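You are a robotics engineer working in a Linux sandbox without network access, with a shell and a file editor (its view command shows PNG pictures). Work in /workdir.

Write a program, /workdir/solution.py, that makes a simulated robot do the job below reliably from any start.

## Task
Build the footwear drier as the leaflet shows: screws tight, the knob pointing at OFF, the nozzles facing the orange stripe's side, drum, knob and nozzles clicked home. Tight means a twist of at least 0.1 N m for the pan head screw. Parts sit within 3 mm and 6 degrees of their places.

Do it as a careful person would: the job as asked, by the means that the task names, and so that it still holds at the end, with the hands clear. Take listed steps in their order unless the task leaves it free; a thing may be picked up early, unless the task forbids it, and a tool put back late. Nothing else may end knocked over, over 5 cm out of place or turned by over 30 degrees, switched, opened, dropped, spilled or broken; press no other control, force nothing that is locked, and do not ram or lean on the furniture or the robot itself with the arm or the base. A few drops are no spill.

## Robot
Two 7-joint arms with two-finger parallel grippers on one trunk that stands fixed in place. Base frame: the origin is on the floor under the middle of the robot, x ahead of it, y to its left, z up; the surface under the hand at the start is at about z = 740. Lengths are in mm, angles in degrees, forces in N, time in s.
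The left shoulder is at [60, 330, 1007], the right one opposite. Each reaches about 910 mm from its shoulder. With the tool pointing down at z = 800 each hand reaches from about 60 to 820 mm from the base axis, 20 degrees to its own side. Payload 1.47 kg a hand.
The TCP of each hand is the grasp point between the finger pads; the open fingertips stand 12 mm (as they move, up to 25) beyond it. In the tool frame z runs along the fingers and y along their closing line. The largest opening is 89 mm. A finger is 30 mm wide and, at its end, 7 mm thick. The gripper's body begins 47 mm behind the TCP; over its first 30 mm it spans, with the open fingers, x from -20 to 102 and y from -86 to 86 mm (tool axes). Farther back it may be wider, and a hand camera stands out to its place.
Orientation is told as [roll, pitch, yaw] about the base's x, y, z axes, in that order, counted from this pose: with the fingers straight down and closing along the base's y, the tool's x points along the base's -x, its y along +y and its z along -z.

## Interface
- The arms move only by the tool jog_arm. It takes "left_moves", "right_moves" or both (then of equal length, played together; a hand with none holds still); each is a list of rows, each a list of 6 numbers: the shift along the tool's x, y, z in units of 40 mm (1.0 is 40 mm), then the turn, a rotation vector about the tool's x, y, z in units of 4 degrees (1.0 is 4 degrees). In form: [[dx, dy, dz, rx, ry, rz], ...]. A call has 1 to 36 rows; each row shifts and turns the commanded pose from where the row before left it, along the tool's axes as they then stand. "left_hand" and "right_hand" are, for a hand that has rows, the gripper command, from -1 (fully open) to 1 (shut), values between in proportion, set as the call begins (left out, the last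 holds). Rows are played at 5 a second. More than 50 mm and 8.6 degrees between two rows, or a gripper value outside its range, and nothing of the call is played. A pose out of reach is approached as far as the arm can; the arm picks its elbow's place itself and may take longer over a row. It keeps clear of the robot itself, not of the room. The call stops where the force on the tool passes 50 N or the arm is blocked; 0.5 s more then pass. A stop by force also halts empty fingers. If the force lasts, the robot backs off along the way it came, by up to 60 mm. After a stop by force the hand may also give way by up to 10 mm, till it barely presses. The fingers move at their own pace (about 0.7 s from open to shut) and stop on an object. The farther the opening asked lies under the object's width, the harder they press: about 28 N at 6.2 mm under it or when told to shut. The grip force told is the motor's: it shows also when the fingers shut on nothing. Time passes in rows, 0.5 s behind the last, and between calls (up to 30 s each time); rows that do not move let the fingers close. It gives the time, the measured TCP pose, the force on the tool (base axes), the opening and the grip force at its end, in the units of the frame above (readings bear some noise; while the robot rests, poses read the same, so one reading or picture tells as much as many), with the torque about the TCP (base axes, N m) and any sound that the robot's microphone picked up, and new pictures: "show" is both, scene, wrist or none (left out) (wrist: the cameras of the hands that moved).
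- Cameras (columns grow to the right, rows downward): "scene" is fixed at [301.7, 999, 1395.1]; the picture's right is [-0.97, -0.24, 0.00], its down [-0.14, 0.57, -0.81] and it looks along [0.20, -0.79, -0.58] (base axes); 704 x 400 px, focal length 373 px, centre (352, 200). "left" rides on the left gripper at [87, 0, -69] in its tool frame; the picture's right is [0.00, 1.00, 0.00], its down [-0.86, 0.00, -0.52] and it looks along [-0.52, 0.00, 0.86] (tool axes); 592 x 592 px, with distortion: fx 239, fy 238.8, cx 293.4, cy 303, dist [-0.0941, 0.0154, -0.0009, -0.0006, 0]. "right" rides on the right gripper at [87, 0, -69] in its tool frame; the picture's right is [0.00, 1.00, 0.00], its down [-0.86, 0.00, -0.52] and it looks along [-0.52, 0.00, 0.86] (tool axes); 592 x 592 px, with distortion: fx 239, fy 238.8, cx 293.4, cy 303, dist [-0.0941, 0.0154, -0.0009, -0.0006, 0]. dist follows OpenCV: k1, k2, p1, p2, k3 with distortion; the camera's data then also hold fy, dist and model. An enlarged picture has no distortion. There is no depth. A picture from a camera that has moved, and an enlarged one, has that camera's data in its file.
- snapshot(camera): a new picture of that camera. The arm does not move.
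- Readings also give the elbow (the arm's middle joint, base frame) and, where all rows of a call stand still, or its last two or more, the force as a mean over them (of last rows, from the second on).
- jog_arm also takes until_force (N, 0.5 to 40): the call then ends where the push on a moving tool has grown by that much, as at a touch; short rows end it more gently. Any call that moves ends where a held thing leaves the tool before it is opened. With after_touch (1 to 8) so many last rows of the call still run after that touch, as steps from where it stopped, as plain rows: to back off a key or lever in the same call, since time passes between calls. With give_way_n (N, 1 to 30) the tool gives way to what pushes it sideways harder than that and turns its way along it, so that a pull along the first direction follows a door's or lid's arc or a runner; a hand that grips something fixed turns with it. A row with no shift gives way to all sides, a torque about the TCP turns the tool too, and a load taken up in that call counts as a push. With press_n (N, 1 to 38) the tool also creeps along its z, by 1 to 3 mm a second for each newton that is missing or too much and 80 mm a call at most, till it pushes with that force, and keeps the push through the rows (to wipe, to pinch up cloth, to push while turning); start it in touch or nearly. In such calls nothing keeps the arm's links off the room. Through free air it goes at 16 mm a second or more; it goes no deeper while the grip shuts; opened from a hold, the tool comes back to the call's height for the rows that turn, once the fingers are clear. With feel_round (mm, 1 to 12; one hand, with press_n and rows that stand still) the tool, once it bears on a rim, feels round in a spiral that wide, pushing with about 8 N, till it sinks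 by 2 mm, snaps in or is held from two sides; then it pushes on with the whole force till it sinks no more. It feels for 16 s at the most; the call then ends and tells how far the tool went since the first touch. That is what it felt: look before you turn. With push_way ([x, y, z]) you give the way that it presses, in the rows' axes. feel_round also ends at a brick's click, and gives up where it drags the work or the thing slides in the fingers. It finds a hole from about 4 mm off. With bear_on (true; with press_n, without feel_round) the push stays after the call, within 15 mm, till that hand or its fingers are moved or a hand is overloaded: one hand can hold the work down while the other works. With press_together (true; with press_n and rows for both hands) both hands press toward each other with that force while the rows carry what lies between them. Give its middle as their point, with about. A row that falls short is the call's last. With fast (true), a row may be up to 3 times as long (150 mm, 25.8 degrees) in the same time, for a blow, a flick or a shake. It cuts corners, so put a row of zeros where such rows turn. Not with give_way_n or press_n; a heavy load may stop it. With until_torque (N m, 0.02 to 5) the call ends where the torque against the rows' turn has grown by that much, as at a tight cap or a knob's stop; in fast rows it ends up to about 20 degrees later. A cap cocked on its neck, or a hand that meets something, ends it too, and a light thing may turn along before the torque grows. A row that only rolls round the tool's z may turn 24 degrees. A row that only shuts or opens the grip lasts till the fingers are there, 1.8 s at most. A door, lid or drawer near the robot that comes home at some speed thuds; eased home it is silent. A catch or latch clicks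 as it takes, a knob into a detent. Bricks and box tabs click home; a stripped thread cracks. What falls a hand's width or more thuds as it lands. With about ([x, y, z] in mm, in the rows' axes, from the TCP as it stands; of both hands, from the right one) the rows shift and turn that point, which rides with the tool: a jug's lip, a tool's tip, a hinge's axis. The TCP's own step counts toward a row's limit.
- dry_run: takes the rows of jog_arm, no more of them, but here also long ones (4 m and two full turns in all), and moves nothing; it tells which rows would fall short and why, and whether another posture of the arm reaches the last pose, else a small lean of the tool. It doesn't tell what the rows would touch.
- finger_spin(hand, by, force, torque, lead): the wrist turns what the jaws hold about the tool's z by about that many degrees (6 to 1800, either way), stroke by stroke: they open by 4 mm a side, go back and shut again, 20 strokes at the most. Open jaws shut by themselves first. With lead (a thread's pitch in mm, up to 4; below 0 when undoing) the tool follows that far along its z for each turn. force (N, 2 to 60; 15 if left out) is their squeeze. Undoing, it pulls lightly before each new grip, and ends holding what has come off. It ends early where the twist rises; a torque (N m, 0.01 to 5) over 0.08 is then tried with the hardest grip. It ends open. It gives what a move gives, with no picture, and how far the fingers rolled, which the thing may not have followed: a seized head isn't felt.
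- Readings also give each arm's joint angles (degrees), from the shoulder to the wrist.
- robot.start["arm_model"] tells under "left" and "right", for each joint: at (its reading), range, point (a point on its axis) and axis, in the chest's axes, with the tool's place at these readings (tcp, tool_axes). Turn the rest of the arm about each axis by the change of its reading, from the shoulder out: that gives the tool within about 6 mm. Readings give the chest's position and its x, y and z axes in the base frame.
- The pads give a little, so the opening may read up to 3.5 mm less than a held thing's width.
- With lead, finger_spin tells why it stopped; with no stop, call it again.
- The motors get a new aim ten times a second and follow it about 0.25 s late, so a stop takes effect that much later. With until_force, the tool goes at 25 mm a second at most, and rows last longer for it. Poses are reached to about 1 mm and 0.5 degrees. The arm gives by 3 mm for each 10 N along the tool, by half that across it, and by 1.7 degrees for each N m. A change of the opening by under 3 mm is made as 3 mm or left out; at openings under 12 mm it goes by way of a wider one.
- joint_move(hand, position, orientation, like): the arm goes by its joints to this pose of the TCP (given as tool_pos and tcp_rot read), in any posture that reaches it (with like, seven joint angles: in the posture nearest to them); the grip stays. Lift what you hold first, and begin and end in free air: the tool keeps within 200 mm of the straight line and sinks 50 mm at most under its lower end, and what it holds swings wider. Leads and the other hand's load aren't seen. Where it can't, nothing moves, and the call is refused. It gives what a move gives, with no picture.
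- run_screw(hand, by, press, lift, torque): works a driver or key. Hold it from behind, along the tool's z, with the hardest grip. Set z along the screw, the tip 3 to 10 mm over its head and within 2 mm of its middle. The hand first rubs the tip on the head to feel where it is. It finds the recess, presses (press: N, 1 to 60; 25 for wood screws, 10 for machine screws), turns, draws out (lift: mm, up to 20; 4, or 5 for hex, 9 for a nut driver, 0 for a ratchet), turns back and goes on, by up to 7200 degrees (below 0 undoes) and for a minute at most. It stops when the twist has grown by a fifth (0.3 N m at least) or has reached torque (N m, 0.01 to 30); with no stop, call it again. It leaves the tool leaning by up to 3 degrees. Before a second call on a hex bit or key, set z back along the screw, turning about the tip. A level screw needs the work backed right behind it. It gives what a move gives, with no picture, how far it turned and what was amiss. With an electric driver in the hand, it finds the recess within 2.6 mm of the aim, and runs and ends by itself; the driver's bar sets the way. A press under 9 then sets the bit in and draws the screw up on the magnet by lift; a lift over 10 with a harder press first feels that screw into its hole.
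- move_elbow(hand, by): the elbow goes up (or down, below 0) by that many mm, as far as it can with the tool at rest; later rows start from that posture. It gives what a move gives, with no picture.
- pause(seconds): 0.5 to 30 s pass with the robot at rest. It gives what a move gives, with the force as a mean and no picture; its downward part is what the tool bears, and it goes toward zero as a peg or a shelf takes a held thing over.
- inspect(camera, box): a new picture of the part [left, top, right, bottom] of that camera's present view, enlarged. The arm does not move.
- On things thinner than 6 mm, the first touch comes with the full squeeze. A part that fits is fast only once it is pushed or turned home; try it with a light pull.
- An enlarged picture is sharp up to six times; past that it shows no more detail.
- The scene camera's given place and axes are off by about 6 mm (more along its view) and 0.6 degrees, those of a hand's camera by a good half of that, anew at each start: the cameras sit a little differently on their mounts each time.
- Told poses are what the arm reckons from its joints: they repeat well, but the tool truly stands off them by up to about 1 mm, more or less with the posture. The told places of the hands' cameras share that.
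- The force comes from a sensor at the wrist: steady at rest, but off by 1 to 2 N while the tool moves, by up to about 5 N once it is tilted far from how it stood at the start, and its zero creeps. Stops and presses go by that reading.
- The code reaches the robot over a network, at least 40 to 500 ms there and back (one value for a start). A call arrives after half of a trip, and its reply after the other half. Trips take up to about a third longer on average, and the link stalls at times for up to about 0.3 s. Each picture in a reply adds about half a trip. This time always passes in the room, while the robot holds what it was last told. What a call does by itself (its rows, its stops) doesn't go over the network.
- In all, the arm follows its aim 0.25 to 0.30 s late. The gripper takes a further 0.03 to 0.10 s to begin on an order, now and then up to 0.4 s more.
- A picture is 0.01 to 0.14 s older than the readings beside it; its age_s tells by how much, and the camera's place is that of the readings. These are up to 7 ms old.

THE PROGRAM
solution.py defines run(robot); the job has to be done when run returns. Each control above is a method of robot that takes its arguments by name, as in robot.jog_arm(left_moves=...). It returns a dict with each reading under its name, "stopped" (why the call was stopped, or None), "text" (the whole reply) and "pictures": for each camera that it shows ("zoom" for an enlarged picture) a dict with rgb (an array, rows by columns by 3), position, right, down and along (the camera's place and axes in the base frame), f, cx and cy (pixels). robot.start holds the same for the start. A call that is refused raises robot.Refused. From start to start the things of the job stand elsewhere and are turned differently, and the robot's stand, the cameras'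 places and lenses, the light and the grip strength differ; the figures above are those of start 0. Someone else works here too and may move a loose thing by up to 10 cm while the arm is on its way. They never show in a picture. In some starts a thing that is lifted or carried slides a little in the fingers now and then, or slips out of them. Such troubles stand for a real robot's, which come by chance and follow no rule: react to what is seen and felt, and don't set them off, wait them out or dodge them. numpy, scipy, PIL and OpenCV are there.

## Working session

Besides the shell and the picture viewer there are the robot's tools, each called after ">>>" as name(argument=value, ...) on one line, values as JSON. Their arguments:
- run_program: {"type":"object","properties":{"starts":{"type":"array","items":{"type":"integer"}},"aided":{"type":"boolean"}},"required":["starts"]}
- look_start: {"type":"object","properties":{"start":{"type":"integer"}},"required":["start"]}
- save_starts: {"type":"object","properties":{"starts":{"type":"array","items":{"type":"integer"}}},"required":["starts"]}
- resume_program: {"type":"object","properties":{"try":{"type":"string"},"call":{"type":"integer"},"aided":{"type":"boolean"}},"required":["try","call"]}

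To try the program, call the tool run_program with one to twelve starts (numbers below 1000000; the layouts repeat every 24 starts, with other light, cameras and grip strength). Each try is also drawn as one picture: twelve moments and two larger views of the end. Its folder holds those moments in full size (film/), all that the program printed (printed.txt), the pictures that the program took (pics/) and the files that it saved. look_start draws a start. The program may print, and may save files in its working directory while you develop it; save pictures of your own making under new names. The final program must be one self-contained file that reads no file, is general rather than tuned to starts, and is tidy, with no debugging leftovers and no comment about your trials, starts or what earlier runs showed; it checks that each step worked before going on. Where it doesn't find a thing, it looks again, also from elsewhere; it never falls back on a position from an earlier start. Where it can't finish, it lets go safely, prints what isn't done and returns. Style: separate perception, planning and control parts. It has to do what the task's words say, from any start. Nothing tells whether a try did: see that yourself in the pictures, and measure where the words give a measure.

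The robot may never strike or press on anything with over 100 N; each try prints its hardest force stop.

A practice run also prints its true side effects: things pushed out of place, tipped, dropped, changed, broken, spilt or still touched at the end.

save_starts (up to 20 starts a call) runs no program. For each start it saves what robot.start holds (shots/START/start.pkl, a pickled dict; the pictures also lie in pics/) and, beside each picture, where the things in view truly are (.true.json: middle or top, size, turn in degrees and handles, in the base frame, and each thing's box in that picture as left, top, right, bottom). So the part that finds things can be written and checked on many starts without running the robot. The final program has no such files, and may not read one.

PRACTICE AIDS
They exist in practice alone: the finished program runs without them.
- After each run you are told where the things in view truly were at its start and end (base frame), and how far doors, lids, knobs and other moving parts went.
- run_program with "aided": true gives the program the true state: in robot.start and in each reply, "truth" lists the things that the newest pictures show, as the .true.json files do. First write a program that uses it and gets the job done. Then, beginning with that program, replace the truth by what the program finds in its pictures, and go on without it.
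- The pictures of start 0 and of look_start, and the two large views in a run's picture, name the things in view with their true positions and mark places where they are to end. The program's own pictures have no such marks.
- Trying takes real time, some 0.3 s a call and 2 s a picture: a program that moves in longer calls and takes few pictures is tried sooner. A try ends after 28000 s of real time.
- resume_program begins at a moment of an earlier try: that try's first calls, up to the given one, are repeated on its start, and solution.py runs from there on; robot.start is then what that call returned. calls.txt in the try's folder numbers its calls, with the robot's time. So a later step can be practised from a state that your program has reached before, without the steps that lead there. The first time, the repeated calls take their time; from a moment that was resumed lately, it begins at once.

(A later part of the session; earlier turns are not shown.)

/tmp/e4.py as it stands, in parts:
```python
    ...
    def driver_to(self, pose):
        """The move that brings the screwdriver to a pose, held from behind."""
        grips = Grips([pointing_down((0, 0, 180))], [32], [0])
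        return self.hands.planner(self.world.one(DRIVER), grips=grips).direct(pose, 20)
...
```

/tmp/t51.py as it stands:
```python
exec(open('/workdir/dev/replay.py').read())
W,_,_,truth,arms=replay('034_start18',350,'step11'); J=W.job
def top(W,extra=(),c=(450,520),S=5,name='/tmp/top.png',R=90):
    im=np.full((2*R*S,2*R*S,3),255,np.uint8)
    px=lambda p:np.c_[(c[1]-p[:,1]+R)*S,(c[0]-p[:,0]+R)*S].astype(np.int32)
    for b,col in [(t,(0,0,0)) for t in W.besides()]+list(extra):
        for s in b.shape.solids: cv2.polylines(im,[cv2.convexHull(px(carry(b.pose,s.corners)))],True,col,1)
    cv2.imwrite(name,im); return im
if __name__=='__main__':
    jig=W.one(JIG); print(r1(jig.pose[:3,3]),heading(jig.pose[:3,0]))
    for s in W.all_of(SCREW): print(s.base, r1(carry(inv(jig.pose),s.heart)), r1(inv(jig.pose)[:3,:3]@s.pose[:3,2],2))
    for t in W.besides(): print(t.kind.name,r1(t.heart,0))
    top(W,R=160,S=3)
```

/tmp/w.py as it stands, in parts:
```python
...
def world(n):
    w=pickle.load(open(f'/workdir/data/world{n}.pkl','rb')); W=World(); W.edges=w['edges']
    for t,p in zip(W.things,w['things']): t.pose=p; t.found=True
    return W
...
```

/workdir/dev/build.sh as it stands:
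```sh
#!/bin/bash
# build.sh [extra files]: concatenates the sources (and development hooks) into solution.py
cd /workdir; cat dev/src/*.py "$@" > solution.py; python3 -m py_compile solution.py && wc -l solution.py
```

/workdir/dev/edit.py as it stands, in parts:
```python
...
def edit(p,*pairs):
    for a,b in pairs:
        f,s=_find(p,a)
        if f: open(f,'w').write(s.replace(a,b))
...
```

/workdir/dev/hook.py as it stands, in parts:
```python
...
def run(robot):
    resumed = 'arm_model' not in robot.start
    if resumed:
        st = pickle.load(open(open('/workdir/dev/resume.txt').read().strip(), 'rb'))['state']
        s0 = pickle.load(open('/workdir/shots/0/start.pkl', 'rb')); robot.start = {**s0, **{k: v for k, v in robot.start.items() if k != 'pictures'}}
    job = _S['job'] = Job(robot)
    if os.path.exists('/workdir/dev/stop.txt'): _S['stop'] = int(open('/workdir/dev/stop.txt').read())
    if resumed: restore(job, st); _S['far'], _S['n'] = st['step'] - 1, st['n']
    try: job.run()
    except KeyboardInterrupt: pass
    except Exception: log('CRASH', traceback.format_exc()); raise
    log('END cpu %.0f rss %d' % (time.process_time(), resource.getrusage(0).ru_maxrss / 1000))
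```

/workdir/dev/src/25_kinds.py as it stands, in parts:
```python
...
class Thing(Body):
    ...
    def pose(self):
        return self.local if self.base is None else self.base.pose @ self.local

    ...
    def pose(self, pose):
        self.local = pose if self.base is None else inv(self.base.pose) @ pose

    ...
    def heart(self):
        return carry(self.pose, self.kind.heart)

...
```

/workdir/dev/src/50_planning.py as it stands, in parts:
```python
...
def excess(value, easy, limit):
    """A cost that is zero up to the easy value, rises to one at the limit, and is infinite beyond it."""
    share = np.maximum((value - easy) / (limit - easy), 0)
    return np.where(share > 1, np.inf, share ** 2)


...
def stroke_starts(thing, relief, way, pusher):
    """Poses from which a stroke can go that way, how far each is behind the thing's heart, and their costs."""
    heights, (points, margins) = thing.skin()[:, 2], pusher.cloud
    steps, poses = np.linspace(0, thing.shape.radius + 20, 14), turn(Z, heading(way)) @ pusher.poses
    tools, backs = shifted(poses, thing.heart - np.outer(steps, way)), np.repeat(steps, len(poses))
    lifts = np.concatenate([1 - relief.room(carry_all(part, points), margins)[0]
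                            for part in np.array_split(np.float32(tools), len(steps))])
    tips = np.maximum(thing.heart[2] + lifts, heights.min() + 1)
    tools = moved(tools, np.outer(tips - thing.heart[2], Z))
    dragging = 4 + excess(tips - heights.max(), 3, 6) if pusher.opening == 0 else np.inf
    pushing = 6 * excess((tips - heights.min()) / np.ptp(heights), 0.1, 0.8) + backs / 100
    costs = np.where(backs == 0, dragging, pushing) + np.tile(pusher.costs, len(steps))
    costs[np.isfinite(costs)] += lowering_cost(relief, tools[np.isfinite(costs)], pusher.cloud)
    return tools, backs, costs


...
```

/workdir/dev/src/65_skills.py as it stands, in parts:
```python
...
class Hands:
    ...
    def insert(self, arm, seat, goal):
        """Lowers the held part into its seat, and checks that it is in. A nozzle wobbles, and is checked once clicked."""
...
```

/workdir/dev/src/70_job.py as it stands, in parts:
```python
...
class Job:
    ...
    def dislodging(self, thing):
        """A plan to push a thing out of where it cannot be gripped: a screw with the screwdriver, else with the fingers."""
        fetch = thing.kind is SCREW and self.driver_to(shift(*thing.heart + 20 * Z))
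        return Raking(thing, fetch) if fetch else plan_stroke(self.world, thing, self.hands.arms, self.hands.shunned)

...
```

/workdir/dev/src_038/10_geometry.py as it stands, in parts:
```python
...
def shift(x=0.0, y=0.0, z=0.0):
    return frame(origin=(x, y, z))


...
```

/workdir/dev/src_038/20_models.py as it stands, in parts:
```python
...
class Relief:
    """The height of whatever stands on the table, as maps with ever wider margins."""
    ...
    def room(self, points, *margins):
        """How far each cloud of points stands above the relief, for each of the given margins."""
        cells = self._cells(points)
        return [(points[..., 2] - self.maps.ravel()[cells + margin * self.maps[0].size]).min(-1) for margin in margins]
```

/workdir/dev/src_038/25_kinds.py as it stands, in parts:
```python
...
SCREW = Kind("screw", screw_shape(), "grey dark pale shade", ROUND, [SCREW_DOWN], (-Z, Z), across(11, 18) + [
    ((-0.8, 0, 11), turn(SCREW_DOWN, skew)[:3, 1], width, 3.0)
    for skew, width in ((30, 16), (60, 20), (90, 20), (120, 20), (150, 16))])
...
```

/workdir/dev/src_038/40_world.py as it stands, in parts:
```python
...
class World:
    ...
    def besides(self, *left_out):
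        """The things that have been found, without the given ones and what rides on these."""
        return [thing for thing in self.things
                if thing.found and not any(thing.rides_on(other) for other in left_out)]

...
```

View /tmp/v.png

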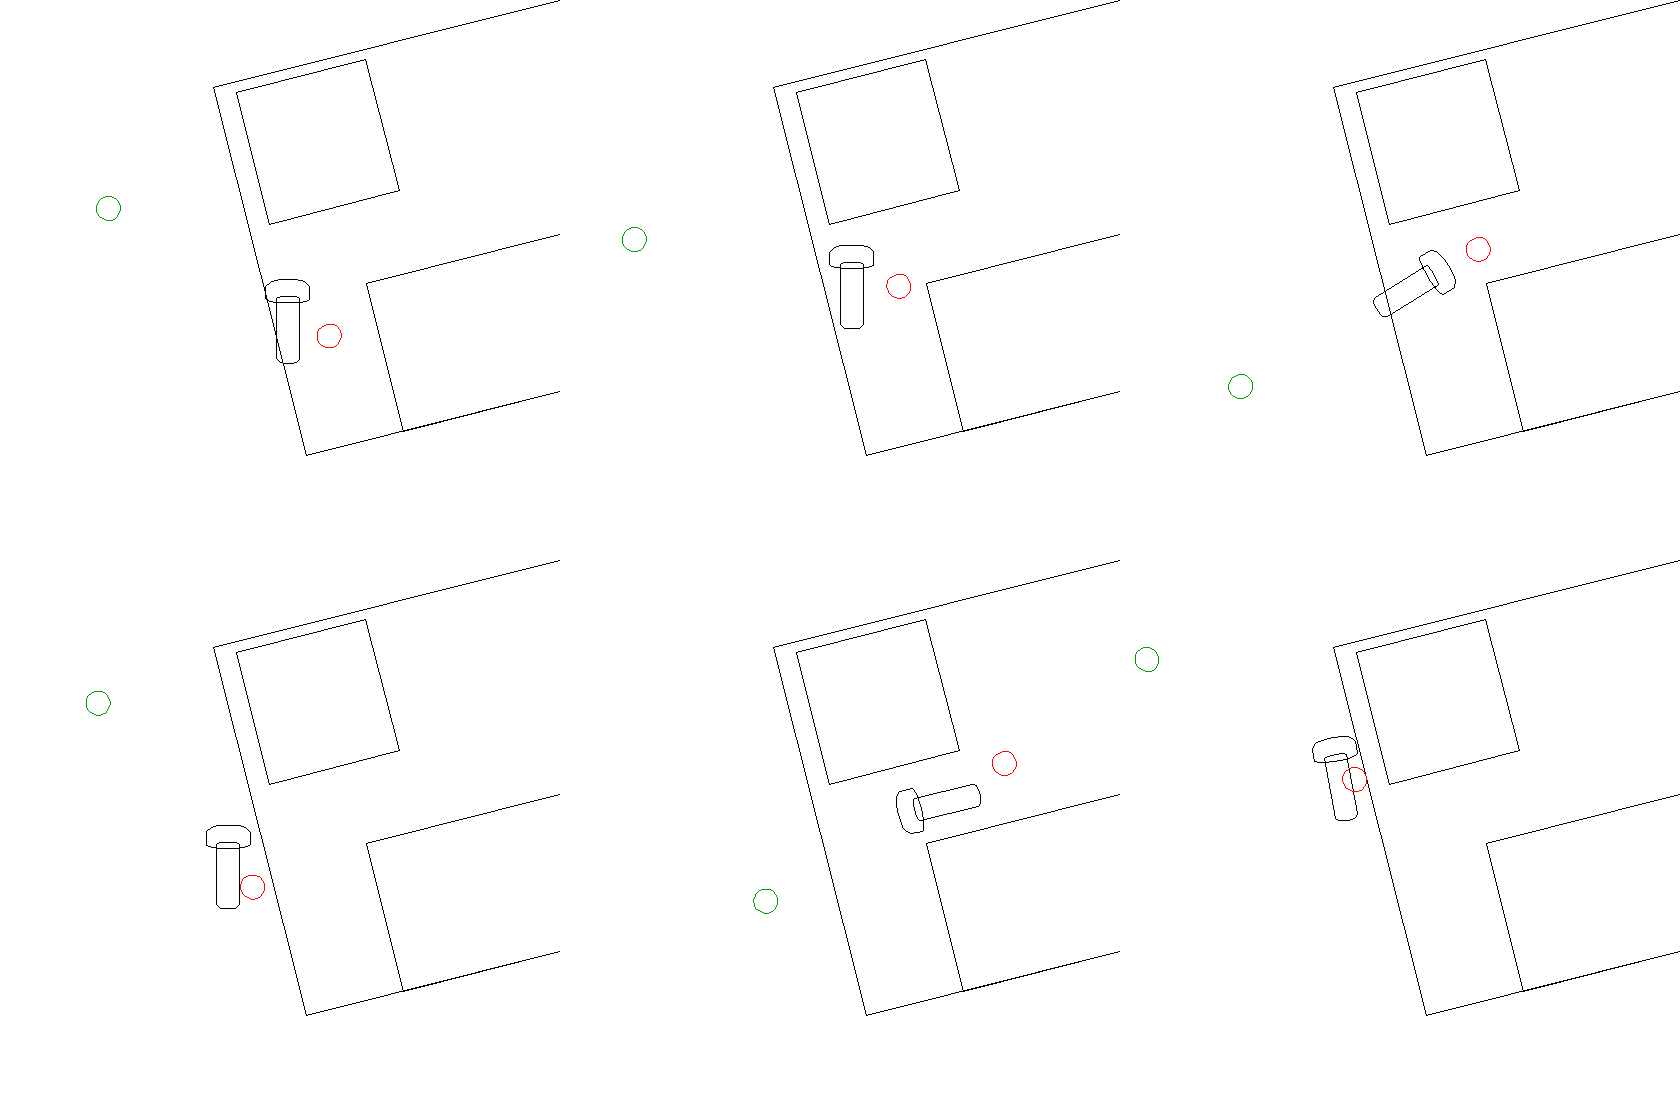

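```bash
cd /workdir; cat > /tmp/e6.py <<'E'
import sys; sys.path.insert(0,'/workdir/dev'); from edit import *
edit('50',('''    tips = np.maximum(thing.heart[2] + lifts, heights.min() + 1)
''','''    to_topple = thing.kind is SCREW and abs(thing.pose[2, 2]) > 0.9
    lowest = heights.max() - 7 if to_topple else heights.min() + 1
    tips = np.maximum(thing.heart[2] + lifts, lowest)
'''),
("6 * excess((tips - heights.min()) / np.ptp(heights), 0.1, 0.8)","6 * excess((tips - lowest) / (heights.max() - lowest), 0, 0.78)"))
edit('70',('''        """A plan to push a thing out of where it cannot be gripped: a screw with the screwdriver, else with the fingers."""
        fetch = thing.kind is SCREW and self.driver_to(shift(*thing.heart + 20 * Z))
''','''        """A plan to push a thing that cannot be gripped: with the fingers, or a screw in a nook with the screwdriver."""
        hemmed_in = Relief(self.world.besides(thing)).room(thing.heart[None], Relief.WIDE)[0] < -20
        fetch = thing.kind is SCREW and hemmed_in and self.driver_to(shift(*thing.heart + 20 * Z))
'''))
E
python3 /tmp/e6.py; python3 /tmp/t54.py; awk 'length>125{print FILENAME":"FNR": "length}' dev/src/*; ls runs/034_start18/d | grep step1; cat dev/resume.txt; ls dev/stop.txt; sed -n 346,353p runs/034_start18/calls.txt | cut -c1-150; echo /workdir/runs/034_start18/d/0350_step11.pkl > dev/resume.txt; echo 11 > dev/stop.txt; dev/build.sh dev/hook.py
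```

```text
Raking 0.00452000731175126 [422.0, 543.0, 956.6]
c-1.0 top False low 1.1 [32.0, 55.0, 0.0] cam [0.5, 0.9, 0.0] 0.4s
c-0.9 top False low 1.1 [12.0, 66.0, 0.0] cam [0.2, 1.0, 0.0] 0.3s
c-0.8 top False low 1.1 [-34.0, 59.0, 0.0] cam [-0.5, 0.9, 0.0] 0.3s
c0.9 top False low 4.7 [46.0, 39.0, 0.0] cam [0.8, 0.6, 0.0] 0.2s
c-0.7 top False low 1.1 [-34.0, 60.0, 0.0] cam [-0.5, 0.9, 0.0] 0.3s
c3.5 top False low 7.6 [30.0, 52.0, 0.0] cam [0.5, 0.9, 0.0] 0.2s
0050_step1.pkl
0302_step10.pkl
0350_step11.pkl
0513_step12.pkl
0539_step13.pkl
0586_step14.pkl
0606_step15.pkl
0630_step16.pkl
0664_step17.pkl
0690_step18.pkl
0714_step19.pkl
346 652.2 s jog_arm
347 653.4 s jog_arm
348 654.5 s pause
349 654.6 s snapshot
350 654.9 s inspect
351 661.3 s jog_arm
352 669.4 s jog_arm
353 673.8 s jog_arm
3225 solution.pycat: dev/resume.txt: No such file or directory
ls: cannot access 'dev/stop.txt': No such file or directory
```

>>> resume_program(try="034_start18", call=348, aided=true)

```text
start 18: the program crashed; ended at 655 s after 0 calls; force stops 0; side effects: none; picture: runs/042_start18/film.png
truly, at the start (base frame, mm): drier case middle [626.0, 160.0, 769.0], turned -91.0 degrees; blower motor middle [629.0, 319.0, 755.0], turned 142.0 degrees; clockwork timer middle [534.0, 321.0, 771.0], turned 88.0 degrees; air filter middle [444.0, 40.0, 760.0], turned -26.0 degrees; heater block middle [456.0, -57.0, 760.0], turned -46.0 degrees; heater block middle [633.0, -81.0, 760.0], turned 153.0 degrees; socket plate middle [636.0, 535.0, 755.0], turned 88.0 degrees; scent pod middle [759.0, 252.0, 752.0], turned -52.0 degrees; long pipe middle [821.0, -196.0, 830.0], turned -95.0 degrees; long pipe middle [827.0, -132.0, 830.0], turned -95.0 degrees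; short pipe middle [513.0, -288.0, 790.0], turned -27.0 degrees; short pipe middle [750.0, 39.0, 790.0], turned 144.0 degrees; blower drum middle [429.0, 251.0, 748.0], turned -27.0 degrees; pan head screw middle [421.0, 541.0, 756.0], turned -180.0 degrees; timer knob middle [412.0, 376.0, 748.0], turned -29.0 degrees; air nozzle middle [658.0, -3.0, 755.0], turned 168.0 degrees
truly, at the end (base frame, mm): drier case middle [549.0, 174.0, 769.0], turned -106.0 degrees; blower motor middle [560.0, 171.0, 763.0], turned 86.0 degrees; clockwork timer middle [503.0, 188.0, 779.0], turned -16.0 degrees; air filter middle [607.0, 157.0, 769.0], turned 73.0 degrees; heater block middle [565.0, 229.0, 768.0], turned 74.0 degrees; heater block middle [533.0, 118.0, 768.0], turned -106.0 degrees; socket plate middle [549.0, 174.0, 807.0], turned -106.0 degrees; scent pod middle [759.0, 252.0, 752.0], turned -52.0 degrees; long pipe middle [821.0, -196.0, 830.0], turned -95.0 degrees; long pipe middle [827.0, -132.0, 830.0], turned -95.0 degrees; short pipe middle [513.0, -288.0, 790.0], turned -27.0 degrees; short pipe middle [750.0, 39.0, 790.0], turned 144.0 degrees; blower drum middle [560.0, 171.0, 779.0], turned -32.0 degrees; pan head screw middle [421.0, 541.0, 756.0], turned -180.0 degrees; timer knob middle [412.0, 376.0, 748.0], turned -29.0 degrees; air nozzle middle [658.0, -3.0, 755.0], turned 168.0 degrees
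Traceback (most recent call last):
  File "solution.py", line 3219, in run
    job = _S['job'] = Job(robot)
                      ~~~^^^^^^^
  File "solution.py", line 2882, in __init__
    self.hands = Hands(robot, self.world)
                 ~~~~~^^^^^^^^^^^^^^^^^^^
  File "solution.py", line 2352, in __init__
    self.world, self.arms = world, [Arm(robot, "left"), Arm(robot, "right")]
                                    ~~~^^^^^^^^^^^^^^^
  File "solution.py", line 2148, in __init__
    picture = robot.start["pictures"][side]
              ~~~~~~~~~~~~~~~~~~~~~~~^^^^^^
KeyError: 'left'
```

```bash
cd /workdir; cat dev/hook.py; cat dev/build.sh; ls dev/src; wc -l dev/src/*; cat dev/resume.txt dev/stop.txt; ls runs | tail -20
```

```text
# ---------------- development hook: logging, records for replay, saved states ----------------
import os, re, pickle, time, resource, traceback
_LOG = open('log.txt', 'w', buffering=1); _S = dict(t=0, n=0, truth=[], job=None, views=[])
def wrap(d): return (d + 180) % 360 - 180
def r1(x, n=1): return np.round(np.asarray(x, float), n).tolist()
def log(*a): print('%6.1f #%d' % (_S['t'], _S['n']), *a, file=_LOG)
_NAMES = {'drier case': CASE, 'socket plate': PLATE, 'blower motor': MOTOR, 'blower drum': DRUM, 'heater block': HEATER, 'air filter': FILTER, 'clockwork timer': TIMER, 'scent pod': POD, 'timer knob': KNOB, 'long pipe': LONG_PIPE, 'short pipe': SHORT_PIPE, 'pan head screw': SCREW, 'air nozzle': NOZZLE}
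def err(thing):
    c = [t for t in _S['truth'] if _NAMES.get(t['name']) is thing.kind]
    if not c or thing.local is None: return ''
    t = min(c, key=lambda t: norm(t['centre'] - thing.centre))
    return 'ERR%s tilt %d/%s' % (r1(thing.centre - t['centre']), angle_between(thing.pose[:3, 2], Z), t.get('tilt', 0)) + (' yaw%+d' % wrap(heading(thing.pose[:3, 0]) - t['yaw']) if len(thing.kind.spins) == 1 else '')
_CALLS = open('calls.log', 'w', buffering=1); _SEEN = set()
def _strays(truth):
    w = _S['job'].world
    for t in truth:
        c = [x for x in w.things if x.kind is _NAMES.get(t['name']) and x.local is not None]
        if c and len(c) == len(w.all_of(c[0].kind)):
            x = min(c, key=lambda x: norm(x.centre - t['centre'])); key = (t['name'], *np.round(np.array(t['centre']) / 10))
            if norm(x.centre - t['centre']) > 7 and key not in _SEEN: _SEEN.add(key); log('STRAY', t['name'], 'is', r1(t['centre'], 0), 'tilt', t.get('tilt'), 'yaw', t['yaw'], 'believed', r1(x.centre, 0), 'held' if isinstance(x.base, Arm) else 'seated' if x.base else 'loose')
_call0 = Arm._call
def _call(self, name, **k):
    if _S['t'] > 5200: log('TIME CAP'); raise KeyboardInterrupt
    try: r = _call0(self, name, **k)
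    except Trouble as t: log('REFUSED', t); raise
    _S['n'] += 1; _S['t'] = r.get('time_s', _S['t'])
    if r.get('truth'): _S['truth'] = r['truth'] + (_S['truth'] if name == 'inspect' else [])
    if name == 'snapshot': _strays(r.get('truth') or [])
    if name not in ('snapshot', 'inspect'):
        print(_S['n'], _S['t'], name, self.side[0], {a: len(b) if a.endswith('moves') else b for a, b in k.items()}, *(r.get(self.side + '_' + a) for a in ('tool_pos', 'tcp_rot', 'wrist_force', 'opening', 'joint angles', 'elbow')), r.get('stopped'), r.get('heard'), [l for l in r.get('text', '').splitlines() if not re.match(r'[a-z_ ]+: ', l)], file=_CALLS)
    o = {a: b for a, b in k.items() if a in ('until_force', 'press_n', 'by')}; s = self.side
    if 'pictures' in r and name in ('snapshot', 'inspect'): return r
    if o or r.get('stopped') or r.get('heard'):
        log('   .', s[0], name[:4], *('%s=%.3g' % (a[:5], b) for a, b in o.items()), r[s + '_tool_pos'], 'F', r[s + '_wrist_force'], 'o', r[s + '_opening'], 'TOUCH' if 'as much as was asked' in (r.get('stopped') or '') else (r.get('stopped') or '')[:90], r.get('heard') or '', r.get('turned') or '')
    return r
Arm._call = _call
def _wrap(cls, name, before=None, after=None):
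    f = getattr(cls, name)
    def g(*a, **k):
        t = time.process_time(); pre = before(*a, **k) if before else None
        r = f(*a, **k)
        if after: log(after(r, pre, *a, **k), '[%.0fs]' % (time.process_time() - t) if time.process_time() - t > 3 else '')
        return r
    setattr(cls, name, g)
def desc(m):
    if not m: return 'NONE'
    a, b = m.start @ m.grip, m.goal @ m.grip; P = Posture(m.arm.shoulder, np.array([a, b]))
    return '%s %s c%.1f w%d lean %d/%d tw %d/%d %s->%s %s' % (m.thing.kind.name, m.arm.side[0], m.cost, m.width, angle_between(a[:3, 2], -Z), angle_between(b[:3, 2], -Z), *P.twist, r1(a[:3, 3], 0), r1(b[:3, 3], 0), 'FINAL' if m.final else '')
_fit0 = fit; _FITS = []
def fit(*a, **k):
    r = _fit0(*a, **k); _FITS.append(round(r[1], 2)); return r
def dump(tag, world, thing, views):
    """everything needed to repeat a fit offline"""
    def v(x):
        x = copy.copy(x); d = dict(x.__dict__, rgb=cv2.imencode('.png', x.rgb)[1], screens=[(b.pose, next(o for o in range(100) if hand_shape(o) is b.shape)) for b in x.screens])
        if x.labels is not None: d['labels'] = cv2.imencode('.png', x.labels)[1]
        return d
    os.makedirs('d', exist_ok=True)
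    pickle.dump(dict(state=state(_S['job']), index=thing and world.things.index(thing), views=[v(x) for x in views], truth=_S['truth']), open('d/%04d_%s.pkl' % (_S['n'], tag), 'wb'))
def state(job):
    w, arms = job.world, job.hands.arms; ref = lambda b: None if b is None else ('a', arms.index(b)) if b in arms else ('t', w.things.index(b))
    seats = [s for _, _, ss in job.steps for s in ss if s]
    return dict(edges=w.edges, things=[(t.local, ref(t.base), t.found, dict(fast=t.fast)) for t in w.things], seats=[(ref(s.thing), s.sunk) for s in seats], shunned=job.hands.shunned,
                arms=[{k: ref(x) if k == 'load' else x for k, x in a.__dict__.items() if k != 'robot'} for a in arms], n=_S['n'], step=_S.get('step'))
def restore(job, st):
    w, arms = job.world, job.hands.arms; de = lambda r: None if r is None else (arms if r[0] == 'a' else w.things)[r[1]]
    w.edges = st['edges']; job.hands.shunned[:] = st['shunned']
    for t, (l, b, f, m) in zip(w.things, st['things']): t.local, t.base, t.found, t.fast = l, de(b), f, m['fast']
    for s, (t, c) in zip([s for _, _, ss in job.steps for s in ss if s], st['seats']): s.thing, s.sunk = de(t), c
    for a, d in zip(arms, st['arms']): a.__dict__.update(d); a.load = de(d['load'])
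def _pre(tag):
    def pre(w, thing, views, **k): dump(tag, w, thing, views); _FITS.clear(); return thing.pose.copy()
    return pre
def _delta(pre, t): return r1(np.r_[t.centre - carry(pre, t.shape.centre), twist_of(inv(pre) @ t.kind.turned_like(t.pose, pre))[3:]])
_wrap(World, 'locate', _pre('locate'), lambda r, pre, w, t, v: '  locate %s %.2f at %s d%s %s' % (t.kind.name, r, r1(t.heart, 0), _delta(pre, t), err(t)))
_wrap(World, 'refit_held', _pre('held'), lambda r, pre, w, t, v: '  held %s %s d%s %s' % (t.kind.name, _FITS, _delta(pre, t), err(t)))
_wrap(World, 'measure', _pre('measure'), lambda r, pre, w, t, v, **k: '  measure %s %s d%s %s' % (t.kind.name, _FITS[:3] + [max(_FITS[3:])] * (len(_FITS) > 3) if len(_FITS) > 3 else _FITS, _delta(pre, t), err(t)))
_wrap(World, 'refit', lambda w, t, v: t.pose.copy(), lambda r, pre, w, t, v: '    refit %s %s %s d%s %s' % (t.kind.name, r, _FITS[-1], _delta(pre, t), err(t)))
_wrap(World, 'discover', lambda w, v, k: len(k) > 4 and dump('survey', w, None, v), lambda r, pre, w, v, k: 'discover; missing %s' % [t.kind.name for t in w.missing()] if len(k) > 4 else '')
_wrap(Hands, 'grasp', lambda h, m: log('GRASP', desc(m)), lambda r, pre, h, m: '  grasped %s o %.1f' % (r, m.arm.opening))
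_wrap(Hands, 'insert', lambda h, a, s, g: log(' insert: tool z at place %.1f entry %.1f loose %.1f idle %.1f' % ((g @ inv(a.load.local))[2, 3] - s.lowest, s.entry, s.loose, a.idle_force)))
_wrap(Hands, 'click', lambda h, s: log(' click', s.kind.name))
_wrap(Hands, 'drag', lambda h, a, p: log(' drag', r1(p[0][:2, 3], 0), r1(p[-1][:2, 3], 0), round(gap(p[0], p[-1])[1])))
_wrap(Hands, 'check', lambda h, t, s: log('CHECK', t.kind.name))
_wrap(Hands, 'drive', None, lambda r, pre, h, m, s: '  driven fast %s sunk %.1f' % (s.thing.fast, s.sunk))
_wrap(Hands, 'examine', lambda h, t: log('EXAMINE', t.kind.name, r1(t.heart, 0)))
_wrap(Hands, 'comb', lambda h, t, s: log('COMB', r1(s, 0)))
_wrap(Hands, 'survey', lambda h, *a: log('SURVEY', a))
_wrap(Hands, 'nudge', lambda h, s: log('NUDGE', s.thing.kind.name, s.arm.side[0], 'c%.1f' % s.cost, r1(s.thing.heart, 0), r1(s.start[:3, 3], 0), r1(s.end[:3, 3], 0)))
_wrap(World, 'review', lambda w, v: dump('review', w, None, v), lambda r, pre, w, v: 'REVIEW; missing %s' % [t.kind.name for t in w.missing()])
_wrap(Arm, 'unwind', lambda h, *a: log('UNWIND'))
_wrap(Planner, 'toward', None, lambda r, pre, p, *a: ' plan ' + ('ok' if r else 'NONE ' + p.kind.name))
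_t0 = Trouble.__init__
def _trouble(self, *a): Exception.__init__(self, *a); log('TROUBLE', *a); dump('trouble', _S['job'].world, None, [])
Trouble.__init__ = _trouble
_do0 = Job.do
def _do(self, step, seat):
    index = [(s, x) for _, s, xs in self.steps for x in xs].index((step, seat)); _S['step'] = index
    if index > _S.get('stop', 99): raise KeyboardInterrupt
    if index > _S.get('far', -1):
        _S['far'] = index
        log('STEP', index, step.__name__, seat.kind.name if seat else '', 'cpu %.0f rss %d' % (time.process_time(), resource.getrusage(0).ru_maxrss / 1000))
        dump('step%d' % index, self.world, None, [])
    return _do0(step, seat)
Job.do = _do
def run(robot):
    resumed = 'arm_model' not in robot.start
    if resumed:
        st = pickle.load(open(open('/workdir/dev/resume.txt').read().strip(), 'rb'))['state']
        s0 = pickle.load(open('/workdir/shots/0/start.pkl', 'rb')); robot.start = {**s0, **{k: v for k, v in robot.start.items() if k != 'pictures'}}
    job = _S['job'] = Job(robot)
    if os.path.exists('/workdir/dev/stop.txt'): _S['stop'] = int(open('/workdir/dev/stop.txt').read())
    if resumed: restore(job, st); _S['far'], _S['n'] = st['step'] - 1, st['n']
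    try: job.run()
    except KeyboardInterrupt: pass
    except Exception: log('CRASH', traceback.format_exc()); raise
    log('END cpu %.0f rss %d' % (time.process_time(), resource.getrusage(0).ru_maxrss / 1000))
#!/bin/bash
# build.sh [extra files]: concatenates the sources (and development hooks) into solution.py
cd /workdir; cat dev/src/*.py "$@" > solution.py; python3 -m py_compile solution.py && wc -l solution.py
10_geometry.py
20_models.py
25_kinds.py
30_fit.py
35_search.py
40_world.py
50_planning.py
60_control.py
65_skills.py
70_job.py
   288 dev/src/10_geometry.py
   167 dev/src/20_models.py
   136 dev/src/25_kinds.py
   235 dev/src/30_fit.py
   491 dev/src/35_search.py
   300 dev/src/40_world.py
   506 dev/src/50_planning.py
   152 dev/src/60_control.py
   592 dev/src/65_skills.py
   239 dev/src/70_job.py
  3106 total
/workdir/runs/034_start18/d/0350_step11.pkl
11
035_start8
036_start7
037_start7
038_start103
038_start110
038_start118
038_start98
039_start200
039_start201
039_start202
039_start203
039_start204
039_start205
039_start206
039_start207
039_start208
039_start209
039_start210
039_start211
042_start18
```

```bash
cd /workdir; cat dev/src/10_geometry.py dev/src/20_models.py
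```

```text
"""Builds the footwear drier that the leaflet shows.

Lengths are in mm, angles in degrees, forces in N. A pose is a 4 x 4 matrix in the robot's base frame.

The file has five parts:
  GEOMETRY    poses, convex solids, and the shapes of the parts and of the gripper
  PERCEPTION  finds those shapes in pictures and keeps a model of the table top
  PLANNING    arm kinematics, collision tests, and the choice of grips, views and free places
  CONTROL     the robot's calls: moving, looking, gripping, pressing
  JOB         the leaflet's steps, each with its check
"""
import collections
import contextlib
import copy
import functools
import itertools

import cv2
import numpy as np
from scipy.spatial import ConvexHull
from scipy.spatial.transform import Rotation

cv2.setNumThreads(1)


# ======================================================================================================
# GEOMETRY
# ======================================================================================================

X, Y, Z = np.eye(3)
inv = np.linalg.inv
norm = np.linalg.norm


def unit(vector):
    vector = np.asarray(vector, float)
    return vector / np.maximum(norm(vector, axis=-1, keepdims=True), 1e-12)


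def frame(axes=np.eye(3), origin=(0, 0, 0)):
    pose = np.eye(4)
    pose[:3, :3], pose[:3, 3] = axes, origin
    return pose


def shift(x=0.0, y=0.0, z=0.0):
    return frame(origin=(x, y, z))


def turn(axis, degrees):
    return frame(Rotation.from_rotvec(np.radians(degrees) * unit(axis)).as_matrix())


def about(point, motion):
    """The same motion, with its turn made about the given point."""
    return shift(*point) @ motion @ shift(*-np.asarray(point, float))


def carry(pose, points):
    return points @ pose[:3, :3].T + pose[:3, 3]


def carry_all(poses, points):
    """The points as each of the poses carries them."""
    return points @ poses[:, :3, :3].transpose(0, 2, 1) + poses[:, None, :3, 3]


def moved(poses, shifts):
    """The poses, each moved by its own shift."""
    poses = poses + np.zeros(np.shape(shifts)[:-1] + (4, 4))
    poses[..., :3, 3] += shifts
    return poses


def shifted(poses, shifts):
    """Each of the poses moved by each of the shifts."""
    return moved(poses, shifts[:, None]).reshape(-1, 4, 4)


def twist_of(pose):
    """Shift (mm) and rotation vector (degrees) of a pose."""
    return np.r_[pose[:3, 3], np.degrees(Rotation.from_matrix(pose[:3, :3]).as_rotvec())]


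def pose_of(twist):
    return frame(Rotation.from_rotvec(np.radians(twist[3:])).as_matrix(), twist[:3])


def varied(pose, pivot, twists):
    """The pose changed by each of the twists, which are made about the pivot."""
    turns = np.tile(np.eye(4), (len(twists), 1, 1))
    turns[:, :3, :3] = Rotation.from_rotvec(np.radians(twists[:, 3:])).as_matrix()
    return moved(turns @ moved(pose, -pivot), pivot + twists[:, :3])


def between(start, end, share):
    """The pose that lies this share of the way along the straight line from start to end."""
    return start @ pose_of(twist_of(inv(start) @ end) * share)


def gap(a, b):
    """Distance and angle between two poses."""
    twist = twist_of(inv(a) @ b)
    return norm(twist[:3]), norm(twist[3:])


def angle_between(a, b):
    return np.degrees(np.arccos(np.clip(unit(a) @ unit(b), -1, 1)))


def swing(a, b):
    """The smallest turn that takes direction a to direction b."""
    axis = np.cross(a, b)
    if norm(axis) < 1e-9:
        axis = np.cross(a, X if abs(unit(a)[0]) < 0.9 else Y)
    return turn(axis, angle_between(a, b))


def heading(direction):
    return np.degrees(np.arctan2(direction[1], direction[0]))


def bearing(degrees):
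    return np.array([np.cos(np.radians(degrees)), np.sin(np.radians(degrees)), 0.0])


def lathe(*profile, at=(0, 0), sides=32):
    """Corners of a round body about an upright axis, from (radius, height) pairs."""
    ring = np.array([bearing(360 * k / sides) for k in range(sides)])
    return np.vstack([ring * radius + (*at, height) for radius, height in profile])


def slab(*profile, at=(0, 0)):
    """Corners of an oblong body, from (length, width, height) triples."""
    ring = np.array([(1, 1, 0), (-1, 1, 0), (-1, -1, 0), (1, -1, 0)]) / 2
    return np.vstack([ring * (length, width, 0) + (*at, height) for length, width, height in profile])


def along_lines(starts, ends, spacing):
    """Points spread over straight lines, and the index of each point's line."""
    counts = np.maximum(1, np.round(norm(ends - starts, axis=1) / spacing)).astype(int)
    line = np.repeat(np.arange(len(starts)), counts)
    share = (np.arange(counts.sum()) - (np.cumsum(counts) - counts)[line] + 0.5) / counts[line]
    return starts[line] + share[:, None] * (ends - starts)[line], line


class Solid:
    """A convex body, which may have a convex cavity. Sharp ones show their creases."""

    def __init__(self, corners, cavity=None, sharp=True):
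        self.hull = ConvexHull(corners)
        self.corners = corners[self.hull.vertices]
        self.planes = np.unique(np.round(self.hull.equations, 5), axis=0)
        self.sharp = sharp
        self.cavity = None if cavity is None else Solid(cavity)
        self.centre = (corners.min(0) + corners.max(0)) / 2
        self.radius = norm(corners - self.centre, axis=1).max()

    def distance(self, points):
        """How far points lie outside the body (a lower bound); below zero inside."""
        outside = (points @ self.planes[:, :3].T + self.planes[:, 3]).max(1)
        return outside if self.cavity is None else np.maximum(outside, -self.cavity.distance(points))

    def _crossing(self, eye, points, grown):
        """The stretch of each ray from the eye (0) to a point (1) that lies within the convex hull."""
        first = self.planes[:, :3] @ eye + self.planes[:, 3] - grown
        slope = (points - eye) @ self.planes[:, :3].T
        slope[np.abs(slope) < 1e-9] = 1e-9
        at = -first / slope
        return np.where(slope < 0, at, 0).max(1), np.where(slope > 0, at, 9).min(1)

    def hides(self, eye, points, slack):
        """Which points the body hides from the eye; the last stretch (slack) of each ray does not count."""
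        rays = points - eye
        lengths = norm(rays, axis=1)
        nearest = np.clip(rays @ (self.centre - eye) / lengths ** 2, 0, 1)
        close = np.flatnonzero(norm(eye + nearest[:, None] * rays - self.centre, axis=1) < self.radius)
        hidden = np.zeros(len(points), bool)
        if len(close):
            enter, leave = self._crossing(eye, points[close], -0.2)
            leave = np.minimum(leave, 1 - slack / lengths[close])
            hit = enter < leave
            if self.cavity is not None:
                free_from, free_to = self.cavity._crossing(eye, points[close], 0.2)
                hit &= (enter < free_from) | (leave > free_to)
            hidden[close] = hit
        return hidden

    def edges(self, spacing):
        """Rows of: a point on an edge, the edge's direction, and the normals of the two faces that meet there."""
        hull = self.hull
        face, corner = np.nonzero(hull.neighbors > np.arange(len(hull.neighbors))[:, None])
        one, other = hull.equations[face, :3], hull.equations[hull.neighbors[face, corner], :3]
        starts = hull.points[hull.simplices[face, (corner + 1) % 3]]
        ends = hull.points[hull.simplices[face, (corner + 2) % 3]]
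        real = (one * other).sum(1) < 0.99999
        points, line = along_lines(starts[real], ends[real], spacing)
        return np.c_[points, unit(ends - starts)[real][line], one[real][line], other[real][line]]

    def frame_points(self):
        return np.vstack([self.corners, self.edges(25)[:, :3]])

    def skin(self, spacing):
        """Points spread evenly over the surface."""
        pieces = []
        for a, b, c in self.hull.points[self.hull.simplices]:
            count = int(np.ceil(2 * max(norm(b - a), norm(c - a), norm(c - b)) / spacing))
            i, j = np.nonzero(np.add.outer(np.arange(count + 1), np.arange(count + 1)) <= count)
            pieces.append(a + np.outer(i / count, b - a) + np.outer(j / count, c - a))
        points = np.vstack(pieces)
        points = points[np.unique(np.round(points / spacing), axis=0, return_index=True)[1]]
        if self.cavity is not None:
            points = np.vstack([points, self.cavity.skin(spacing)])
            points = points[self.distance(points) < 0.05]
        return points


class Shape:
    """Solids that make up one thing, with the closed lines (rims, marks) that show on them, true to some tolerance."""

    def __init__(self, solids, lines=(), spacing=2.0, tolerance=0.35):
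        self.solids, self.spacing, self.tolerance = solids, spacing, tolerance
        self.corners = np.vstack([solid.corners for solid in solids] or lines)
        self.centre = (self.corners.min(0) + self.corners.max(0)) / 2
        self.radius = norm(self.corners - self.centre, axis=1).max()
        edges = [solid.edges(spacing) for solid in solids]
        creases = [solid.sharp & ((e[:, 6:9] * e[:, 9:]).sum(1) < 0.9) for solid, e in zip(solids, edges)]
        for loop in lines:
            ends = np.roll(loop, -1, axis=0)
            points, line = along_lines(loop, ends, spacing)
            edges.append(np.c_[points, unit(ends - loop)[line], np.zeros((len(points), 6))])
            creases.append(np.ones(len(points), bool))
        self.edges, self.creases = np.vstack(edges), np.concatenate(creases)

    def skin(self):
        points = np.vstack([solid.skin(1.5 * self.spacing) for solid in self.solids])
        return np.random.default_rng(0).permutation(points[self.distance(points) > -0.3])

    def distance(self, points):
        return np.min([solid.distance(points) for solid in self.solids], axis=0)

    def outline(self, eye):
        """Points and directions of the edges that face the eye: creases and the silhouette."""
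        toward = eye - self.edges[:, :3]
        one, other = (toward * self.edges[:, 6:9]).sum(1) >= 0, (toward * self.edges[:, 9:]).sum(1) >= 0
        shown = (one != other) | (self.creases & one)
        return self.edges[shown, :3], self.edges[shown, 3:6]


class Body:
    """A shape at a pose."""

    def __init__(self, shape, pose):
        self.shape, self.pose = shape, pose

    @property
    def centre(self):
        return carry(self.pose, self.shape.centre)

    def skin(self):
        return carry(self.pose, self.shape.skin)

    def depth_of(self, points):
        """How deep the points lie in the body; below zero outside."""
        local = carry(inv(self.pose), points)
        depth = self.shape.radius - norm(local - self.shape.centre, axis=1)
        near = depth > -20
        depth[near] = -self.shape.distance(local[near])
        return depth

    def hides(self, eye, points, slack=1.5):
        back = inv(self.pose)
        eye, points = carry(back, eye), carry(back, points)
        rays = points - eye
        nearest = np.clip(rays @ (self.shape.centre - eye) / (rays * rays).sum(1), 0, 1)
        hidden = np.zeros(len(points), bool)
        close = np.flatnonzero(norm(eye + nearest[:, None] * rays - self.shape.centre, axis=1) < self.shape.radius)
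        for solid in self.shape.solids:
            if not len(close):
                break
            hit = solid.hides(eye, points[close], slack)
            hidden[close[hit]] = True
            close = close[~hit]
        return hidden


# ---- The shapes. Each has its origin under its middle; the drier's front (the orange stripe) is toward -y. ----

TABLE = 740.0                                   # height of the table top
FLOOR, LEDGE = 8.0, 52.0                        # heights of the case's floor and of the posts that bear the plate
SOCKETS = [(x, y) for y in (50, -50) for x in (-70, 70)]
SCREW_HOLES = [(-96, 0), (96, 0)]
JIG_HOLES = [(-28.5, -30), (-28.5, 10)]
HOLSTER = (28, 33)                              # the hole in the jig's post, in which the screwdriver stands
HOLSTERED = shift(*HOLSTER, 11.5)


def box(xs, ys, zs):
    return np.array(list(itertools.product(xs, ys, zs)), float)


def tube(outer, inner, low, high, at=(0, 0)):
    return Solid(lathe((outer, low), (outer, high), at=at), lathe((inner, low - 1), (inner, high + 1), at=at))


def block(length, width, low, high, at=(0, 0), bevel=0.0):
    top = [(length - 2 * bevel, width - 2 * bevel, high)] if bevel else []
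    return Solid(slab((length, width, low), (length, width, high - bevel), *top, at=at))


def peg(radius, low, high, at=(0, 0), bevel=0.0):
    top = [(radius - bevel, high)] if bevel else []
    return Solid(lathe((radius, low), (radius, high - bevel), *top, at=at))


def case_shape():
    pockets = [(23.2, 51.2, 22, (-58, 0)), (23.2, 51.2, 22, (58, 0)), (41.2, 41.2, 17, (0, -48)),
               (71.2, 9.2, 22.5, (0, 60))]
    solids = [Solid(slab((220, 170, 0), (220, 170, 59)), slab((212, 162, FLOOR), (212, 162, 60))),
              tube(22, 18.6, FLOOR, 15.5, (0, 12))]
    lines = [slab((214.5, 164.5, 59)), lathe((19.8, 15.5), at=(0, 12))]
    for length, width, top, at in pockets:
        solids.append(Solid(slab((length + 6, width + 6, FLOOR), (length + 6, width + 6, top), at=at),
                            slab((length, width, 0), (length, width, 60), at=at)))
        lines.append(slab((length + 2.4, width + 2.4, top), at=at))
    for at in SCREW_HOLES:
        solids.append(tube(7.5, 3.2, FLOOR, LEDGE, at))
        lines.append(lathe((3.2, LEDGE), at=at))
    solids += [block(9, 9, FLOOR, LEDGE, (x, y)) for x in (-101.5, 101.5) for y in (-76.5, 76.5)]
    return Shape(solids, lines)


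def plate_shape():
    solids = [block(211, 161, 0, 6), tube(19, 15.6, 6, 14.7, (0, 45))]
    lines = [lathe((16.8, 14.7), at=(0, 45)), lathe((5, 6), at=(0, -48)), lathe((3, 6), at=(0, -25))]
    for at in SOCKETS:
        solids.append(tube(18.5, 13.4, 6, 30, at))
        lines.append(lathe((14.8, 30), at=at))
    return Shape(solids, lines + [lathe((3.5, 6), at=at) for at in SCREW_HOLES])


def pipe_shape(length):
    wall = Solid(lathe((12, 0), (13, 1), (13, length - 1), (12, length)), lathe((10, -1), (10, length + 1)))
    return Shape([wall], [lathe((10, 0)), lathe((10, length))])


SPOUT = shift(z=28) @ turn(X, 79)


def nozzle_shape():
    shoulder = [(10.4 + 6.1 * np.cos(a), 38.6 + 6.1 * np.sin(a)) for a in np.radians([0, 20, 40, 60, 75])]
    cap = Solid(lathe((16.5, 0), *shoulder, (7.4, 45.8), (1, 46.2)), lathe((13.4, -1), (13.4, 14)))
    spout = Solid(carry(SPOUT, lathe((12.5, 0), (13.4, 34.5))), carry(SPOUT, lathe((11, 24), (11, 36))))
    return Shape([cap, spout], [lathe((16.5, 13.8)), lathe((13.9, 0)), carry(SPOUT, lathe((11, 34.5)))], 1.5)


def drum_shape():
    cup = Solid(lathe((26, 0), (26, 17)), lathe((21, 2.7), (21, 18)))
    return Shape([cup, peg(7, 2.7, 17)], [lathe((21, 17))], 1.5)


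def heater_shape():
    fins = Solid(slab((22, 37, 0), (22, 37, 39)), sharp=False)
    return Shape([fins] + [block(22, 6.5, 0, 40, (0, y)) for y in (-21.75, 21.75)], spacing=1.5)


def knob_shape():
    """Its pointer points along y."""
    return Shape([peg(15.9, 0, 12), peg(15, 12, 16.7, bevel=1.3)], [slab((3.5, 13, 17), at=(0, 7))], 1.0)


def screw_shape():
    return Shape([Solid(lathe((2.2, 0), (2.8, 0.7), (2.8, 16))), peg(5.5, 16, 20, bevel=1)], spacing=0.7)


def jig_shape():
    post = Solid(slab((34, 33.5, 11.5), (34, 33.5, 84.5), at=HOLSTER), lathe((4, 11.5), (4, 86), at=HOLSTER))
    holes = [lathe((3.5, 19.7), at=at) for at in JIG_HOLES]
    return Shape([block(95, 110, 0, 11.5), block(38, 80, 11.5, 19.7, (-28.5, -10)), post], holes)


def driver_shape():
    """The screwdriver stands on its tip. Its handle is not quite round."""
    return Shape([Solid(lathe((0.8, 0), (3, 4), (3, 102))),
                  Solid(lathe((6, 102), (11.5, 105), (13.5, 110), (13, 126))),
                  Solid(lathe((13, 126), (15.5, 140), (16.8, 155), (16.8, 188.5))),
                  Solid(lathe((16.8, 188.5), (16.6, 196), (14.5, 201), (9, 204), (3, 205)), sharp=False)], tolerance=0.8)


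def easel_shape():
    board = np.array([(x + back, y, z) for x, z in ((0, 0), (152, 272)) for y in (-212, 212) for back in (0, 4)])
    return Shape([Solid(board)], spacing=5.0)


def both_sides(*parts):
    return [Solid(corners * (1, side, 1)) for corners in parts for side in (1, -1)]


def finger_outline(opening):
    """The edges of the wide open fingers that the hand's camera sees best, in the tool's frame."""
    edges = [((-15.1, 0, 7), (-15.1, 0, -25)), ((-12, 0, 9.7), (13, 0, 9.7)), ((-12, 0, -27.4), (11, 0, -27.4)),
             ((15.15, 2.6, 8.85), (15.15, 6.2, 8.85)), ((15.15, 7.1, 8), (15.15, 7.1, 1)),
             ((7.95, 13.45, -6), (7.95, 13.45, -22)), ((-10, 1.85, -27.8), (10, 1.85, -27.8))]
    return Shape([], [(np.array(edge) + (0, opening / 2, 0)) * (1, side, 1) for edge in edges for side in (1, -1)], 1.0)


@functools.cache
def hand_shape(opening):
    """The room that the gripper takes, in the tool's frame: finger ends, their links, and the body."""
    half, tip = opening / 2, fingertip(opening)
    knee = np.interp(opening, (0, 89), (59, 87)), np.interp(opening, (0, 89), (-42, -70))
    link = (half + 3, tip - 45), (half + 18, tip - 39), (half + 34, tip - 58), knee, (knee[0], -90), (15, -75)
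    fingers = both_sides(box((-15.6, 15.6), (half, half + 7), (tip - 40, tip)),
                         box((-8.5, 8.5), (half + 7, half + 14.5), (tip - 40, tip - 7)),
                         box((-15, 15), (half + 1, half + 18), (tip - 51, tip - 38)),
                         np.array([(x, y, z) for x in (-10, 10) for y, z in link]))
    body = np.vstack([box((-22, 22), (-52, 52), (-47,)), box((-38, 38), (-52, 52), (-85, -160))])
    return Shape(fingers + [Solid(body)], spacing=10)


def fingertip(opening):
    """How far the fingertips stand beyond the TCP."""
    return np.sqrt(55 ** 2 - (opening / 2 - 8.9) ** 2) - 30


class Relief:
    """The height of whatever stands on the table, as maps with ever wider margins."""

    CELL, CORNER, SIZE = 2.0, np.float32([100, -800]), (600, 1000)
    MARGINS = [(0, 0), (2, 0.6), (4, 3), (10, 8), (26, 20), (60, 50), (130, 110)]       # sideways and upward
    CLOSE, NARROW, WIDE, FOREARM, SAGGING = 1, 3, 4, 5, 6

    def __init__(self, bodies, floor=TABLE):
        top = np.full(self.SIZE, floor, np.float32)
        for body in bodies:
            skin = body.skin().astype(np.float32)
            np.maximum.at(top.ravel(), self._cells(skin), skin[:, 2])
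        maps, rounds = [], 0
        for sideways, upward in self.MARGINS:
            for rounds in range(rounds + 1, int(sideways / self.CELL) + 1):
                top = cv2.dilate(top, cv2.getStructuringElement(cv2.MORPH_RECT if rounds % 2 else cv2.MORPH_CROSS, (3, 3)))
            maps.append(top + upward)
        self.maps = np.array(maps)

    def _cells(self, points):
        rows, columns = (np.clip(((points[..., axis] - self.CORNER[axis]) / self.CELL).astype(np.int32), 0, size - 1)
                         for axis, size in enumerate(self.SIZE))
        return rows * self.SIZE[1] + columns

    def room(self, points, *margins):
        """How far each cloud of points stands above the relief, for each of the given margins."""
        cells = self._cells(points)
        return [(points[..., 2] - self.maps.ravel()[cells + margin * self.maps[0].size]).min(-1) for margin in margins]
```

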